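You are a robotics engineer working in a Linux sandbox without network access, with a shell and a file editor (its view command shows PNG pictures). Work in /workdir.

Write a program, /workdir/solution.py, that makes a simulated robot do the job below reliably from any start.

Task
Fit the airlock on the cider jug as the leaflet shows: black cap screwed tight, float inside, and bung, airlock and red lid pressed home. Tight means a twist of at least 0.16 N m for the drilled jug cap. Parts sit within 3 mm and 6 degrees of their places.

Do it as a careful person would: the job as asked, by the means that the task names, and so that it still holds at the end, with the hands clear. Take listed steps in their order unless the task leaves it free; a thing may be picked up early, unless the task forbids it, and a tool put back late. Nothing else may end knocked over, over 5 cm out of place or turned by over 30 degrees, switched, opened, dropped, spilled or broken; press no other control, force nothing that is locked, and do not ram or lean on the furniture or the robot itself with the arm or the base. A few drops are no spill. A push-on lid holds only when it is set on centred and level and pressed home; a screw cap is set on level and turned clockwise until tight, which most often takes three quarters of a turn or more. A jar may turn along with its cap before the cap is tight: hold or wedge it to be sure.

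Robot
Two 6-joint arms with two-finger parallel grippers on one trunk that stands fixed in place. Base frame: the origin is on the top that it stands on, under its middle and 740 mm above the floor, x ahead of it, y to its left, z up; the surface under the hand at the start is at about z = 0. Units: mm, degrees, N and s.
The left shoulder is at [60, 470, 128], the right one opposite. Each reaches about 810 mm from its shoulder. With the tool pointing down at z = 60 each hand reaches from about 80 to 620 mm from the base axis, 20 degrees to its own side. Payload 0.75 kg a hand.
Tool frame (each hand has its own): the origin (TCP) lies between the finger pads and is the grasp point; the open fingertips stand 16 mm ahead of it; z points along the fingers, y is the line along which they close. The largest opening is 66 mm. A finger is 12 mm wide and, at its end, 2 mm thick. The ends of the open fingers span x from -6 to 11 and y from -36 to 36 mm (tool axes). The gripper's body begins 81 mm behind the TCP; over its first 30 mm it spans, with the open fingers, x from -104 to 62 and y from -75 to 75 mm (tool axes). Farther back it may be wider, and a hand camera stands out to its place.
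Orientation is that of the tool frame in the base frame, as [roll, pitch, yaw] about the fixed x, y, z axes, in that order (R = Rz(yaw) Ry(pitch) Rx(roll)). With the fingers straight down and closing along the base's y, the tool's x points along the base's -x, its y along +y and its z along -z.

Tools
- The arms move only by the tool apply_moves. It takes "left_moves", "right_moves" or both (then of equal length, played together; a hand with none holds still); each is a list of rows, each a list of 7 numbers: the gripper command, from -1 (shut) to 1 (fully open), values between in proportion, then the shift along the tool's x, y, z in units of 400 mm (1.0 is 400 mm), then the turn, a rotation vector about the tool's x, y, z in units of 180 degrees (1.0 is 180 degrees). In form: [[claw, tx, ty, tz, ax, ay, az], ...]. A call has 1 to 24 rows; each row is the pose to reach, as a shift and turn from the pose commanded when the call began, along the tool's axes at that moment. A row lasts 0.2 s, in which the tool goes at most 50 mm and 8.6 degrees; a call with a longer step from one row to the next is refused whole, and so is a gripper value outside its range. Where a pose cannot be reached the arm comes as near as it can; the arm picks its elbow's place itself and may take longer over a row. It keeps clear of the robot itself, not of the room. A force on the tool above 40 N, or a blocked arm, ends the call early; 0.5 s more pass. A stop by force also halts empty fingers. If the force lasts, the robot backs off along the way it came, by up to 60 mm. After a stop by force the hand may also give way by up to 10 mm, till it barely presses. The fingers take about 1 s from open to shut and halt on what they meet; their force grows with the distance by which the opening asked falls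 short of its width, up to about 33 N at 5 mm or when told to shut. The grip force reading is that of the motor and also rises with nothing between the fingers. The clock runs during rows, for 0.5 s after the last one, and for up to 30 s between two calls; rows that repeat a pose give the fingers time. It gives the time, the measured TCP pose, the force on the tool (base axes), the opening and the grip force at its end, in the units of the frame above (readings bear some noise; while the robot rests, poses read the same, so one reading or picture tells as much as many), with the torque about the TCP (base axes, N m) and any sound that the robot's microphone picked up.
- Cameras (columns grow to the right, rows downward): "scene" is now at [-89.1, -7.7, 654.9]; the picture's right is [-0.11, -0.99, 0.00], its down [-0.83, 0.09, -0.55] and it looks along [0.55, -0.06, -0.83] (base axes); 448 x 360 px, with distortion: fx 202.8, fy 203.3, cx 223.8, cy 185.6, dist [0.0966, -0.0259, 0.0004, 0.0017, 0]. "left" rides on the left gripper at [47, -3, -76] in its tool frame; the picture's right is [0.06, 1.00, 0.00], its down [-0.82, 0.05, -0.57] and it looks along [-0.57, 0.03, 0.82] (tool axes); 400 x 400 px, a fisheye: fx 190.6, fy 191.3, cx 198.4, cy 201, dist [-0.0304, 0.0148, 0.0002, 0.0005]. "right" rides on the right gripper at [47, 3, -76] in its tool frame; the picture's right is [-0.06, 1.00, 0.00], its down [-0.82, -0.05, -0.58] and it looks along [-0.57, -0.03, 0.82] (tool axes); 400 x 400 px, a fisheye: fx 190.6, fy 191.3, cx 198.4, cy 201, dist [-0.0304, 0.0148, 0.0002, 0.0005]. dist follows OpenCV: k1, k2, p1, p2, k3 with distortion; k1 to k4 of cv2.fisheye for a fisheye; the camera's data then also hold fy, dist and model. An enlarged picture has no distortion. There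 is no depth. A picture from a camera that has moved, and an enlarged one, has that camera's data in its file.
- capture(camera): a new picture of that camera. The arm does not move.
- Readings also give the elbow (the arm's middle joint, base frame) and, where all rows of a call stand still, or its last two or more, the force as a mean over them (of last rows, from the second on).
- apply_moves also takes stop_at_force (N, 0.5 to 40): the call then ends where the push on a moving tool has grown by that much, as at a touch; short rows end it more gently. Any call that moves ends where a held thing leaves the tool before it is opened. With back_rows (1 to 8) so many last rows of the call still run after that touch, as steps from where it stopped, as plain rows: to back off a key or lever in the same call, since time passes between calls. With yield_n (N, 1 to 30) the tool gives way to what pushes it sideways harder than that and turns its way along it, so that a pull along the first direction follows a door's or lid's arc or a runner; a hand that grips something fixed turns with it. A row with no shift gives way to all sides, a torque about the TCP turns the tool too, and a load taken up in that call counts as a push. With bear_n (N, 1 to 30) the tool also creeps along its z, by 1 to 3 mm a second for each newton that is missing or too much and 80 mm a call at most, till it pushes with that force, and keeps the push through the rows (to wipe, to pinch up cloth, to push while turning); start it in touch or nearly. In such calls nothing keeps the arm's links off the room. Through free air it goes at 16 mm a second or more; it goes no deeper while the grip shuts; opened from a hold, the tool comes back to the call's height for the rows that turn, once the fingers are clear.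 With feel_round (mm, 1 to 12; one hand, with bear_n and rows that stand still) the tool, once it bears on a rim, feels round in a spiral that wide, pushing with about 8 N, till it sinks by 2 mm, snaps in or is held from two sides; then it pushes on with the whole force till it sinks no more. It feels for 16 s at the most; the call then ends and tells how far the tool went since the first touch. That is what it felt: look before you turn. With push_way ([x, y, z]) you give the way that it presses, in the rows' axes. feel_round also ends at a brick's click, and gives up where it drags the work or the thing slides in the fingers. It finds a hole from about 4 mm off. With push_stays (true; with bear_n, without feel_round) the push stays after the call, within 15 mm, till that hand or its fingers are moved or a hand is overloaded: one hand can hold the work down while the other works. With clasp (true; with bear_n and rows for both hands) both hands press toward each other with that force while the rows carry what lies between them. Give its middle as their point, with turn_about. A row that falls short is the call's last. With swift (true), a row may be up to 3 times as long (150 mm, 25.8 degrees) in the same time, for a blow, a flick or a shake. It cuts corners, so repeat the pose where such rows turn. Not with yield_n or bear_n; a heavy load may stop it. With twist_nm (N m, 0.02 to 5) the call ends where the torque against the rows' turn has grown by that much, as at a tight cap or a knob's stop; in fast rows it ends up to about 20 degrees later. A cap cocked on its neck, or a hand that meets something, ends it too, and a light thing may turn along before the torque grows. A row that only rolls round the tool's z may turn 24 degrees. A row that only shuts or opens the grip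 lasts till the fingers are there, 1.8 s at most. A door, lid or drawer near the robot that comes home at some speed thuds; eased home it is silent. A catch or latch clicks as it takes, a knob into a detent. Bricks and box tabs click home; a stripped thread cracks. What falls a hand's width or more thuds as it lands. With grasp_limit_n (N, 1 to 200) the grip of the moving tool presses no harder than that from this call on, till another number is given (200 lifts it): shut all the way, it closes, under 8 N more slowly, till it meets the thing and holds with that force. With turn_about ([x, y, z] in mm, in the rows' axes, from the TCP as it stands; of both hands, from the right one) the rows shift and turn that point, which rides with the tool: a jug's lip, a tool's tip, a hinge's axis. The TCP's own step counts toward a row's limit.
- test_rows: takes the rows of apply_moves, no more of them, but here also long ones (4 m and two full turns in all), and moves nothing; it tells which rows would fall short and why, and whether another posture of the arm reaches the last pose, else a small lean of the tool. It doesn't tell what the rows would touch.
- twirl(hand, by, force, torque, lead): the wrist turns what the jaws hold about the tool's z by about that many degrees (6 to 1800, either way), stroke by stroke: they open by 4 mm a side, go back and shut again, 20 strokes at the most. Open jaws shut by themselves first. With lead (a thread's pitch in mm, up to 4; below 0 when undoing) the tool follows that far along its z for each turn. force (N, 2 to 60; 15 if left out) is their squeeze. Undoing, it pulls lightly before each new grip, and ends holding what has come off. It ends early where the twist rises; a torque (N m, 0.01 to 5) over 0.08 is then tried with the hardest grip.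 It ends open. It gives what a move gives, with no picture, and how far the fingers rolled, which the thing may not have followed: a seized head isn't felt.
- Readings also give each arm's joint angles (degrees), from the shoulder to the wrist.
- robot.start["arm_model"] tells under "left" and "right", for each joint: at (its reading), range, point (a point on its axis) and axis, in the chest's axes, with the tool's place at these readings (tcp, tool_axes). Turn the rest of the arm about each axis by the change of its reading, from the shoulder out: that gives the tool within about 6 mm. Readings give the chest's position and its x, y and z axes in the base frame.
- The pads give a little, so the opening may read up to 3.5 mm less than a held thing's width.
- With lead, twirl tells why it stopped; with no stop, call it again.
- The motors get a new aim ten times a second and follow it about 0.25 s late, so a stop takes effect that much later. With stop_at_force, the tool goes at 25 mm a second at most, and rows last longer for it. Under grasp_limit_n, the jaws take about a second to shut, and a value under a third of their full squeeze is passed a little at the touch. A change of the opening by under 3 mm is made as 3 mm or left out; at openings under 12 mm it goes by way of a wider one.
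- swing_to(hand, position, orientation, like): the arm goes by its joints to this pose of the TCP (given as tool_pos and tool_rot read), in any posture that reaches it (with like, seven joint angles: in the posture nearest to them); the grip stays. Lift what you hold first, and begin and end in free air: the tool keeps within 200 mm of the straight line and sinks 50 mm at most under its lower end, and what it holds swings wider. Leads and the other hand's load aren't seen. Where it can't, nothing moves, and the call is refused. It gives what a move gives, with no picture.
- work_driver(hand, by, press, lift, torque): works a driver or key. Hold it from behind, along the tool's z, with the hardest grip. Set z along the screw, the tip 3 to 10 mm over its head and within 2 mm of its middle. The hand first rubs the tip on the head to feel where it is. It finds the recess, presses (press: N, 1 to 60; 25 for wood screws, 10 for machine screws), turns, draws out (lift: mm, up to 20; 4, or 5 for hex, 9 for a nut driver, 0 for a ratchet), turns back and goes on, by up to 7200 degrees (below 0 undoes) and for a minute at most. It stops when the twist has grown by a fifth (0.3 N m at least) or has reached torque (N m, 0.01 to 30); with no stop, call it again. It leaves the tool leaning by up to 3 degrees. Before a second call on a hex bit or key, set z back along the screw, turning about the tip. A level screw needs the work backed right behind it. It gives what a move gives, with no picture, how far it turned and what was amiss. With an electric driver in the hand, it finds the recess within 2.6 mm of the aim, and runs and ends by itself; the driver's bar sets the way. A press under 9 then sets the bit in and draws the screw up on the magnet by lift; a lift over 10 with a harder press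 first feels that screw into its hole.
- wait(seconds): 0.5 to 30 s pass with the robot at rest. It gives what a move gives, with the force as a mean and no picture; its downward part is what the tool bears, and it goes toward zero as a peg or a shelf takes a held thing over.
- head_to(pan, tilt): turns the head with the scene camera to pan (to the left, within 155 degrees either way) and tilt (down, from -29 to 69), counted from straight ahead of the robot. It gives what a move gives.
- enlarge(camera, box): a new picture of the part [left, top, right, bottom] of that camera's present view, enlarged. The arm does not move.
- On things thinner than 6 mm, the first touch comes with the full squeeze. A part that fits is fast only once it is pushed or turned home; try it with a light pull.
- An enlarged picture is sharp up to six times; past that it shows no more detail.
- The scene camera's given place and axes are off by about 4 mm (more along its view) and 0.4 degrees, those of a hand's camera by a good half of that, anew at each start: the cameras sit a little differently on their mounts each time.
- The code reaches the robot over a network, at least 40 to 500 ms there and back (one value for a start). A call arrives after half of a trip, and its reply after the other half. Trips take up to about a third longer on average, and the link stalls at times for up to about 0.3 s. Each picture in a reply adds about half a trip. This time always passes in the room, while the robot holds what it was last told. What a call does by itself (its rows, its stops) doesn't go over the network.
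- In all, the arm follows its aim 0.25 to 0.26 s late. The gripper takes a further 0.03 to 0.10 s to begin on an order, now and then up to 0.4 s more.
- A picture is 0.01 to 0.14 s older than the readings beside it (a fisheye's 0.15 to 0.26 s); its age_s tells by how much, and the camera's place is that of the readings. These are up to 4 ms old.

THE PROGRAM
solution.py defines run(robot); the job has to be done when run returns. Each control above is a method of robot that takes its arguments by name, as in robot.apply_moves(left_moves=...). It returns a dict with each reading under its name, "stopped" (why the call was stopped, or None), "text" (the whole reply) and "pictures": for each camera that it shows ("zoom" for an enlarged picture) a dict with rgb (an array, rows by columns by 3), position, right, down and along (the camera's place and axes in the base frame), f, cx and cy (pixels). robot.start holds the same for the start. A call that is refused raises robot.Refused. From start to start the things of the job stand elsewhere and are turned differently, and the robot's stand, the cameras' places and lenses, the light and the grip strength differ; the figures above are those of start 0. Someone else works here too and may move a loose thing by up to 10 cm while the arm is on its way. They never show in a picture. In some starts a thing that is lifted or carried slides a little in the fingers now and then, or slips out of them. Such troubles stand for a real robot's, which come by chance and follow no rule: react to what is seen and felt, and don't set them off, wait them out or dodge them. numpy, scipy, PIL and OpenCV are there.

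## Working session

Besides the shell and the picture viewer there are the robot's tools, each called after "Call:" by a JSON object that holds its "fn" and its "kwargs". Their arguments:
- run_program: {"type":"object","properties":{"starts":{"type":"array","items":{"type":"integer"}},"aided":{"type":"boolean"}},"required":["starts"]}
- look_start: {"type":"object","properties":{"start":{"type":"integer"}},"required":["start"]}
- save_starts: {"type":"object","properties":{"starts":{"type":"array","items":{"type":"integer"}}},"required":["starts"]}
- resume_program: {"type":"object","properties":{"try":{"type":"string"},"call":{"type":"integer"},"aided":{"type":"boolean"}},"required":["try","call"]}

Start 0 reads:
clock: 0.0
left_tool_pos: [290.6, 202.9, 329.2]
left_tool_rot: [179.1, -0.7, 179.9]
left_wrist_force: [0.0, 0.1, -0.2]
left_wrist_torque: [-0.01, 0.0, -0.02]
left_opening: 66.0
left_finger_force: 0.0
left_joint angles: [49.2, 3.0, 0.0, 66.6, 0.0, 111.5, 49.0]
left_elbow: [109.0, 412.9, 424.1]
right_tool_pos: [284.4, -47.0, 294.8]
right_tool_rot: [-179.3, -0.4, -179.6]
right_wrist_force: [0.0, -0.7, -0.9]
right_wrist_torque: [0.07, 0.0, -0.02]
right_opening: 66.0
right_finger_force: 0.0
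right_joint angles: [62.1, 39.3, 0.0, 15.8, 0.1, 125.7, 61.6]
right_elbow: [170.0, -262.1, 323.1]
chest position: [-0.0, -0.0, 127.9]
chest axes: [[1.0, -0.0004, 0.0], [0.0004, 1.0, 0.0], [0.0, 0.0, 1.0]]
head pan, tilt: [-6.2, 56.3]
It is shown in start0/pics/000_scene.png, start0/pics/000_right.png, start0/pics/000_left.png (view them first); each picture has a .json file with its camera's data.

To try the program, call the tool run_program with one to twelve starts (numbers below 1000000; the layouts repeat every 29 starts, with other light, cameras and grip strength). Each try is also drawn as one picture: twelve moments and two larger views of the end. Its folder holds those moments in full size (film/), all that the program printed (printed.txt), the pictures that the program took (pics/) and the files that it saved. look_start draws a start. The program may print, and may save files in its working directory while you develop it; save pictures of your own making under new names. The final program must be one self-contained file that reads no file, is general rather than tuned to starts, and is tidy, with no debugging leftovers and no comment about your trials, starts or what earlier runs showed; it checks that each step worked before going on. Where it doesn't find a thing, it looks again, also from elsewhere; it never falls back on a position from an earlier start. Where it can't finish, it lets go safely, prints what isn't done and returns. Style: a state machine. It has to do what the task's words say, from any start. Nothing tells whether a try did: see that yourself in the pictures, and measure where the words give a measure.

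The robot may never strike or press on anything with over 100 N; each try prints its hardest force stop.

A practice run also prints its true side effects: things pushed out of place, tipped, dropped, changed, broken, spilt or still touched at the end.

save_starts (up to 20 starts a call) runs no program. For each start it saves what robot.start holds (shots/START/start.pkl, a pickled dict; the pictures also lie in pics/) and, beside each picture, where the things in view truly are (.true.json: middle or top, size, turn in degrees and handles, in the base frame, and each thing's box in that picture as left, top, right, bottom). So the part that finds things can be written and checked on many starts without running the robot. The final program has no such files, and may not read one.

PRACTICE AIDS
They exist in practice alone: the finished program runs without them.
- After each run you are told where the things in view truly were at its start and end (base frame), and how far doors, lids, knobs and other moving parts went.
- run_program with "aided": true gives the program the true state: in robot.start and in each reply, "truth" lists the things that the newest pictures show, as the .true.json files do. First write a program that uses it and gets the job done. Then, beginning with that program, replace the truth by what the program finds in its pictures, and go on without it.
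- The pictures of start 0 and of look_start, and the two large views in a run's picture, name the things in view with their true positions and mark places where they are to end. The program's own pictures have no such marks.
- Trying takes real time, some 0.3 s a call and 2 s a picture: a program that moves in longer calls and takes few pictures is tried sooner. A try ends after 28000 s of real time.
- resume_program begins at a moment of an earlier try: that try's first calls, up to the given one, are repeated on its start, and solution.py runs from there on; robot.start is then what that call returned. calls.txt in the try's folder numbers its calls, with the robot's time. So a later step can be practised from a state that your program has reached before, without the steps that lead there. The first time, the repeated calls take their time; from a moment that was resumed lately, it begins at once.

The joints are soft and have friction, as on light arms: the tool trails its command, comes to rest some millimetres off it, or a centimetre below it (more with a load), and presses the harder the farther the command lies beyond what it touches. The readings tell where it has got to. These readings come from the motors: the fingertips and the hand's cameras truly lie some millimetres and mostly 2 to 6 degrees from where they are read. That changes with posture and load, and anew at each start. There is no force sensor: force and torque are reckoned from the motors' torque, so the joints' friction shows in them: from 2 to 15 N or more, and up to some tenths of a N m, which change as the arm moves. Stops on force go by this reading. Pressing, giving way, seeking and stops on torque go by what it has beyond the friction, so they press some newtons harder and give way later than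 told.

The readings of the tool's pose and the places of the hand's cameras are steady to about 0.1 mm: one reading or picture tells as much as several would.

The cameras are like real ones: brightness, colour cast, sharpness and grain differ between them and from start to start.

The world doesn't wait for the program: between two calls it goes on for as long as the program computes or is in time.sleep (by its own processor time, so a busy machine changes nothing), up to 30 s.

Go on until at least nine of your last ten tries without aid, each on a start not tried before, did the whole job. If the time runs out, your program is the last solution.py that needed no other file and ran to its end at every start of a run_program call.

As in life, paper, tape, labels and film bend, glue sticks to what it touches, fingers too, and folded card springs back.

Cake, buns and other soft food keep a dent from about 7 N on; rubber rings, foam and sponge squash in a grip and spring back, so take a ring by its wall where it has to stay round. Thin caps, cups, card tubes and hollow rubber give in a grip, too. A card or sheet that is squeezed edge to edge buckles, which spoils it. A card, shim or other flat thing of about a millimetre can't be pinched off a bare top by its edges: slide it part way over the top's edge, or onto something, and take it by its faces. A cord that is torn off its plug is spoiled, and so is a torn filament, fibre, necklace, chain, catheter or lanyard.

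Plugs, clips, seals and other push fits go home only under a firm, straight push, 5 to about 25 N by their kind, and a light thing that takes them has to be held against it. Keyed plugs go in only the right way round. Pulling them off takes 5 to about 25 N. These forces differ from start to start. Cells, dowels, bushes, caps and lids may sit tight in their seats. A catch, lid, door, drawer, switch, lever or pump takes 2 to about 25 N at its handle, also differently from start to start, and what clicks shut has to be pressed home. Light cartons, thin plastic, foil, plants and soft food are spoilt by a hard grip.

```bash
cd /workdir; ls -laR . | head -50; cat start0/pics/*.json; nproc; python3 -c "import cv2, scipy, numpy; print(cv2.__version__, scipy.__version__, numpy.__version__)"
```

```text
.:
total 16
drwxr-xr-x  4 agent agent 4096 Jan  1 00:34 .
drwxr-xr-x 22 root  root  4096 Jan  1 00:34 ..
drwxr-xr-x  2 agent agent 4096 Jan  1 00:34 pics
drwxr-xr-x  3 agent agent 4096 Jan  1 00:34 start0

./pics:
total 8
drwxr-xr-x 2 agent agent 4096 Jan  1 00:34 .
drwxr-xr-x 4 agent agent 4096 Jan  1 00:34 ..

./start0:
total 12
drwxr-xr-x 3 agent agent 4096 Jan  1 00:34 .
drwxr-xr-x 4 agent agent 4096 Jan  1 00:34 ..
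drwxr-xr-x 2 agent agent 4096 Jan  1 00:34 pics

./start0/pics:
total 660
drwxr-xr-x 2 agent agent   4096 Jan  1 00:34 .
drwxr-xr-x 3 agent agent   4096 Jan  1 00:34 ..
-rw-r--r-- 1 agent agent    270 Jan  1  1970 000_left.json
-rw-r--r-- 1 agent agent 228750 Jan  1  1970 000_left.png
-rw-r--r-- 1 agent agent    271 Jan  1  1970 000_right.json
-rw-r--r-- 1 agent agent 190462 Jan  1  1970 000_right.png
-rw-r--r-- 1 agent agent    272 Jan  1  1970 000_scene.json
-rw-r--r-- 1 agent agent 230007 Jan  1  1970 000_scene.png
{"position": [245.3, 199.0, 405.4], "right": [-0.0574, 0.9982, 0.0141], "down": [0.8235, 0.0394, 0.5659], "along": [0.5644, 0.044, -0.8243], "f": 190.6, "cx": 198.4, "cy": 201.0, "fy": 191.3, "dist": [-0.0304, 0.0148, 0.0002, 0.0005], "model": "fisheye", "age_s": 0.177}{"position": [238.0, -43.1, 370.7], "right": [0.0531, 0.9985, -0.0137], "down": [0.8202, -0.0358, 0.571], "along": [0.5696, -0.0415, -0.8208], "f": 190.6, "cx": 198.4, "cy": 201.0, "fy": 191.3, "dist": [-0.0304, 0.0148, 0.0002, 0.0005], "model": "fisheye", "age_s": 0.21}{"position": [-89.1, -7.7, 654.9], "right": [-0.1092, -0.994, 0.0], "down": [-0.8274, 0.0909, -0.5542], "along": [0.5508, -0.0605, -0.8324], "f": 202.8, "cx": 223.8, "cy": 185.6, "fy": 203.3, "dist": [0.0966, -0.0259, 0.0004, 0.0017, 0], "model": "radial", "age_s": 0.123}2
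4.12.0 1.16.1 2.3.5
```

View /workdir/start0/pics/000_scene.png

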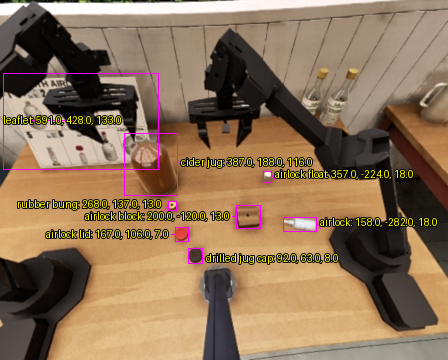

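View /workdir/start0/pics/000_right.png

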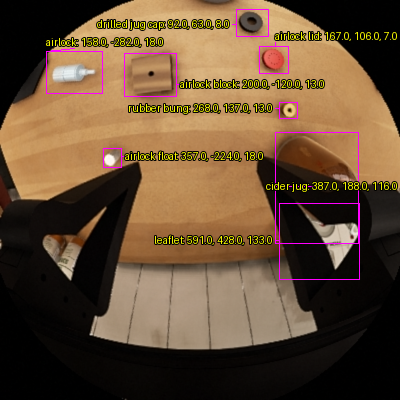

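View /workdir/start0/pics/000_left.png

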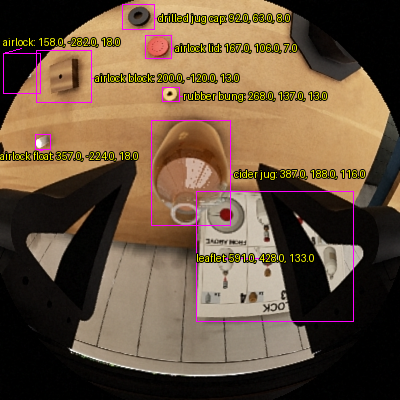

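Call:
{"fn": "save_starts", "kwargs": {"starts": [0,1,2,3,4,5,6,7,8,9,10,11,12,13,14,15,16,17,18,19]}}

```text
shots/0: start.pkl, pics/000_scene.true.json, pics/000_right.true.json, pics/000_left.true.json
shots/1: start.pkl, pics/000_scene.true.json, pics/000_right.true.json, pics/000_left.true.json
shots/2: start.pkl, pics/000_scene.true.json, pics/000_right.true.json, pics/000_left.true.json
shots/3: start.pkl, pics/000_scene.true.json, pics/000_right.true.json, pics/000_left.true.json
shots/4: start.pkl, pics/000_scene.true.json, pics/000_right.true.json, pics/000_left.true.json
shots/5: start.pkl, pics/000_scene.true.json, pics/000_right.true.json, pics/000_left.true.json
shots/6: start.pkl, pics/000_scene.true.json, pics/000_right.true.json, pics/000_left.true.json
shots/7: start.pkl, pics/000_scene.true.json, pics/000_right.true.json, pics/000_left.true.json
shots/8: start.pkl, pics/000_scene.true.json, pics/000_right.true.json, pics/000_left.true.json
shots/9: start.pkl, pics/000_scene.true.json, pics/000_right.true.json, pics/000_left.true.json
shots/10: start.pkl, pics/000_scene.true.json, pics/000_right.true.json, pics/000_left.true.json
shots/11: start.pkl, pics/000_scene.true.json, pics/000_right.true.json, pics/000_left.true.json
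shots/12: start.pkl, pics/000_scene.true.json, pics/000_right.true.json, pics/000_left.true.json
shots/13: start.pkl, pics/000_scene.true.json, pics/000_right.true.json, pics/000_left.true.json
shots/14: start.pkl, pics/000_scene.true.json, pics/000_right.true.json, pics/000_left.true.json
shots/15: start.pkl, pics/000_scene.true.json, pics/000_right.true.json, pics/000_left.true.json
shots/16: start.pkl, pics/000_scene.true.json, pics/000_right.true.json, pics/000_left.true.json
shots/17: start.pkl, pics/000_scene.true.json, pics/000_right.true.json, pics/000_left.true.json
shots/18: start.pkl, pics/000_scene.true.json, pics/000_right.true.json, pics/000_left.true.json
shots/19: start.pkl, pics/000_scene.true.json, pics/000_right.true.json, pics/000_left.true.json
```

Call:
{"fn": "look_start", "kwargs": {"start": 1}}

```text
clock: 0.0
left_tool_pos: [284.5, 211.5, 294.8]
left_tool_rot: [179.1, -0.8, 179.9]
left_wrist_force: [-0.8, 0.1, 0.5]
left_wrist_torque: [-0.03, -0.03, 0.0]
left_opening: 65.9
left_finger_force: 0.1
left_joint angles: [49.0, -1.1, 0.0, 78.5, 0.0, 103.8, 48.9]
left_elbow: [95.0, 430.0, 429.0]
right_tool_pos: [300.4, -469.6, 323.7]
right_tool_rot: [-179.9, -1.0, -180.0]
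right_wrist_force: [0.6, -0.6, 0.8]
right_wrist_torque: [-0.03, 0.0, 0.02]
right_opening: 65.9
right_finger_force: 0.2
right_joint angles: [0.2, -19.0, 0.0, 91.1, -0.1, 109.0, 0.2]
right_elbow: [19.0, -470.0, 431.0]
chest position: [-0.0, -0.0, 128.0]
chest axes: [[1.0, 0.0, 0.0], [0.0, 1.0, 0.0], [0.0, 0.0, 1.0]]
head pan, tilt: [-0.3, 56.5]
pictures: runs/002_start1/pics/000_scene.png, runs/002_start1/pics/000_right.png, runs/002_start1/pics/000_left.png
```

```bash
cd /workdir; cat shots/0/pics/000_scene.true.json; echo; ls shots/0 shots/0/pics; python3 -c "
import pickle
d=pickle.load(open('shots/0/start.pkl','rb'))
for k,v in d.items():
    if k=='pictures':
        for c,p in v.items(): print(c,{a:(b.shape if a=='rgb' else b) for a,b in p.items()})
    else: print(k,repr(v))
"
```

```text
{"time_s": 0.0, "things": [{"name": "cider jug", "centre": [387.0, 188.0, 116.0], "size": [126.0, 126.0, 232.0], "yaw": 100.0, "tilt": 0, "foot_top_z": [0.0, 232.0], "box": [124, 133, 177, 195]}, {"name": "airlock float", "centre": [357.0, -224.0, 18.0], "size": [24.0, 24.0, 36.0], "yaw": 42.0, "tilt": 0, "foot_top_z": [0.0, 36.0], "box": [263, 171, 271, 182]}, {"name": "drilled jug cap", "centre": [92.0, 63.0, 8.0], "size": [42.0, 42.0, 16.0], "yaw": -71.0, "tilt": 0, "foot_top_z": [0.0, 16.0], "box": [188, 248, 202, 263]}, {"name": "rubber bung", "centre": [268.0, 137.0, 13.0], "size": [27.0, 27.0, 26.0], "yaw": -5.0, "tilt": 0, "foot_top_z": [0.0, 26.0], "box": [168, 201, 176, 210]}, {"name": "airlock", "centre": [158.0, -282.0, 18.0], "size": [36.0, 36.0, 96.0], "yaw": 76.0, "tilt": 90, "foot_top_z": [0.0, 36.0], "box": [283, 217, 316, 231]}, {"name": "airlock lid", "centre": [167.0, 106.0, 7.0], "size": [42.0, 42.0, 13.0], "yaw": 0.0, "tilt": 0, "foot_top_z": [0.0, 13.0], "box":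 [175, 227, 188, 241]}, {"name": "airlock block", "centre": [200.0, -120.0, 13.0], "size": [70.0, 70.0, 26.0], "yaw": -90.0, "tilt": 0, "foot_top_z": [0.0, 26.0], "box": [236, 205, 260, 228]}, {"name": "leaflet", "centre": [591.0, 428.0, 133.0], "size": [420.0, 193.0, 265.0], "yaw": -91.0, "tilt": 0, "foot_top_z": [0.0, 265.0], "box": [3, 73, 158, 169]}]}
shots/0:
pics
start.pkl

shots/0/pics:
000_left.json
000_left.png
000_left.true.json
000_right.json
000_right.png
000_right.true.json
000_scene.json
000_scene.png
000_scene.true.json
stopped None
text 'clock: 0.0\nleft_tool_pos: [290.6, 202.9, 329.2]\nleft_tool_rot: [179.1, -0.7, 179.9]\nleft_wrist_force: [0.0, 0.1, -0.2]\nleft_wrist_torque: [-0.01, 0.0, -0.02]\nleft_opening: 66.0\nleft_finger_force: 0.0\nleft_joint angles: [49.2, 3.0, 0.0, 66.6, 0.0, 111.5, 49.0]\nleft_elbow: [109.0, 412.9, 424.1]\nright_tool_pos: [284.4, -47.0, 294.8]\nright_tool_rot: [-179.3, -0.4, -179.6]\nright_wrist_force: [0.0, -0.7, -0.9]\nright_wrist_torque: [0.07, 0.0, -0.02]\nright_opening: 66.0\nright_finger_force: 0.0\nright_joint angles: [62.1, 39.3, 0.0, 15.8, 0.1, 125.7, 61.6]\nright_elbow: [170.0, -262.1, 323.1]\nchest position: [-0.0, -0.0, 127.9]\nchest axes: [[1.0, -0.0004, 0.0], [0.0004, 1.0, 0.0], [0.0, 0.0, 1.0]]\nhead pan, tilt: [-6.2, 56.3]'
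clock 0.0
left_tool_pos [290.6, 202.9, 329.2]
left_tool_rot [179.1, -0.7, 179.9]
left_wrist_force [0.0, 0.1, -0.2]
left_wrist_torque [-0.01, 0.0, -0.02]
left_opening 66.0
left_finger_force 0.0
left_joint angles [49.2, 3.0, 0.0, 66.6, 0.0, 111.5, 49.0]
left_elbow [109.0, 412.9, 424.1]
right_tool_pos [284.4, -47.0, 294.8]
right_tool_rot [-179.3, -0.4, -179.6]
right_wrist_force [0.0, -0.7, -0.9]
right_wrist_torque [0.07, 0.0, -0.02]
right_opening 66.0
right_finger_force 0.0
right_joint angles [62.1, 39.3, 0.0, 15.8, 0.1, 125.7, 61.6]
right_elbow [170.0, -262.1, 323.1]
chest position [-0.0, -0.0, 127.9]
chest axes [[1.0, -0.0004, 0.0], [0.0004, 1.0, 0.0], [0.0, 0.0, 1.0]]
head pan, tilt [-6.2, 56.3]
scene {'position': array([-89.1,  -7.7, 654.9]), 'right': array([-0.1092, -0.994 ,  0.    ]), 'down': array([-0.8274,  0.0909, -0.5542]), 'along': array([ 0.5508, -0.0605, -0.8324]), 'f': 202.8, 'cx': 223.8, 'cy': 185.6, 'fy': 203.3, 'dist': array([ 0.0966, -0.0259,  0.0004,  0.0017,  0.    ]), 'model': 'radial', 'age_s': 0.123, 'rgb': (360, 448, 3)}
right {'position': array([238. , -43.1, 370.7]), 'right': array([ 0.0531,  0.9985, -0.0137]), 'down': array([ 0.8202, -0.0358,  0.571 ]), 'along': array([ 0.5696, -0.0415, -0.8208]), 'f': 190.6, 'cx': 198.4, 'cy': 201.0, 'fy': 191.3, 'dist': array([-0.0304,  0.0148,  0.0002,  0.0005]), 'model': 'fisheye', 'age_s': 0.21, 'rgb': (400, 400, 3)}
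left {'position': array([245.3, 199. , 405.4]), 'right': array([-0.0574,  0.9982,  0.0141]), 'down': array([0.8235, 0.0394, 0.5659]), 'along': array([ 0.5644,  0.044 , -0.8243]), 'f': 190.6, 'cx': 198.4, 'cy': 201.0, 'fy': 191.3, 'dist': array([-0.0304,  0.0148,  0.0002,  0.0005]), 'model': 'fisheye', 'age_s': 0.177, 'rgb': (400, 400, 3)}
arm_model {'left': {'at': [49.2, 3.05, 0.0, 66.58, 0.0, 111.52, 49.04], 'range': [[-175.0, 175.0], [-104.0, 70.0], [0.0, 0.0], [2.0, 178.0], [-175.0, 175.0], [-105.0, 126.0], [-175.0, 175.0]], 'point': [[60.0, 470.0, -48.0], [60.0, 470.0, 0.0], [60.0, 470.0, 0.0], [109.3, 412.9, 296.4], [231.8, 271.0, 366.1], [293.0, 200.0, 400.9], [291.7, 201.6, 296.2]], 'axis': [[0.0, 0.0, -1.0], [0.757, 0.6534, 0.0], [0.0, 0.0, 0.0], [0.757, 0.6534, 0.0], [-0.6125, 0.7096, -0.3482], [0.757, 0.6534, -0.0001], [0.013, -0.015, 0.9998]], 'slides': [False, False, False, False, False, False, False], 'tcp': [290.5, 203.0, 201.2], 'tool_axes': [[-0.9999, 0.002, 0.0123], [0.0021, 0.9999, 0.015], [-0.0122, 0.015, -0.9998]]}, 'right': {'at': [62.06, 39.25, 0.0, 15.8, 0.05, 125.74, 61.64], 'range': [[-175.0, 175.0], [-104.0, 70.0], [0.0, 0.0], [2.0, 178.0], [-175.0, 175.0], [-105.0, 126.0], [-175.0, 175.0]], 'point': [[60.0, -470.0, -48.0], [60.0, -470.0, 0.0], [60.0, -470.0, 0.0], [170.6, -261.6, 194.7], [247.4, -116.7, 309.2], [285.8, -44.3, 366.5], [285.0, -45.6, 261.8]], 'axis': [[0.0, 0.0, 1.0], [-0.8834, 0.4686, 0.0], [0.0, 0.0, 0.0], [-0.8834, 0.4686, 0.0], [0.3841, 0.7241, 0.5729], [-0.8837, 0.4681, 0.0007], [-0.0071, -0.0119, -0.9999]], 'slides': [False, False, False, False, False, False, False], 'tcp': [284.4, -46.7, 166.8], 'tool_axes': [[-1.0, -0.0069, 0.0064], [-0.007, 0.9999, -0.0118], [-0.0063, -0.0119, -0.9999]]}}
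```

Call:
{"fn": "save_starts", "kwargs": {"starts": [20,21,22,23,24,25,26,27,28]}}

```text
shots/20: start.pkl, pics/000_scene.true.json, pics/000_right.true.json, pics/000_left.true.json
shots/21: start.pkl, pics/000_scene.true.json, pics/000_right.true.json, pics/000_left.true.json
shots/22: start.pkl, pics/000_scene.true.json, pics/000_right.true.json, pics/000_left.true.json
shots/23: start.pkl, pics/000_scene.true.json, pics/000_right.true.json, pics/000_left.true.json
shots/24: start.pkl, pics/000_scene.true.json, pics/000_right.true.json, pics/000_left.true.json
shots/25: start.pkl, pics/000_scene.true.json, pics/000_right.true.json, pics/000_left.true.json
shots/26: start.pkl, pics/000_scene.true.json, pics/000_right.true.json, pics/000_left.true.json
shots/27: start.pkl, pics/000_scene.true.json, pics/000_right.true.json, pics/000_left.true.json
shots/28: start.pkl, pics/000_scene.true.json, pics/000_right.true.json, pics/000_left.true.json
```

```bash
cd /workdir; cat > summ.py <<'E'
import json,pickle,glob
for s in range(29):
    th={}
    for c in ['scene','left','right']:
        for t in json.load(open(f'shots/{s}/pics/000_{c}.true.json'))['things']:
            th.setdefault(t['name'],t)
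    d=pickle.load(open(f'shots/{s}/start.pkl','rb'))
    print('==',s,d['left_tool_pos'],d['right_tool_pos'],d['head pan, tilt'],d['scene']['position'], d['chest position'])
    for n in sorted(th):
        t=th[n]; print('   ',n,t['centre'],t['size'],t['yaw'],t['tilt'],t['foot_top_z'], {k:v for k,v in t.items() if k not in('name','centre','size','yaw','tilt','foot_top_z','box')} or '')
E
python3 summ.py
```

```text
Traceback (most recent call last):
  File "/workdir/summ.py", line 8, in <module>
    print('==',s,d['left_tool_pos'],d['right_tool_pos'],d['head pan, tilt'],d['scene']['position'], d['chest position'])
                                                                            ~^^^^^^^^^
KeyError: 'scene'
```

```bash
cd /workdir; python3 -c "
from PIL import Image
for k in range(3):
    im=Image.new('RGB',(448*4,360*3))
    for i in range(12):
        s=k*12+i
        if s>28: break
        im.paste(Image.open(f'shots/{s}/pics/000_scene.png'),(448*(i%4),360*(i//4)))
    im.save(f'pics/scenes{k}.png')
"
```

```text
(no output)
```

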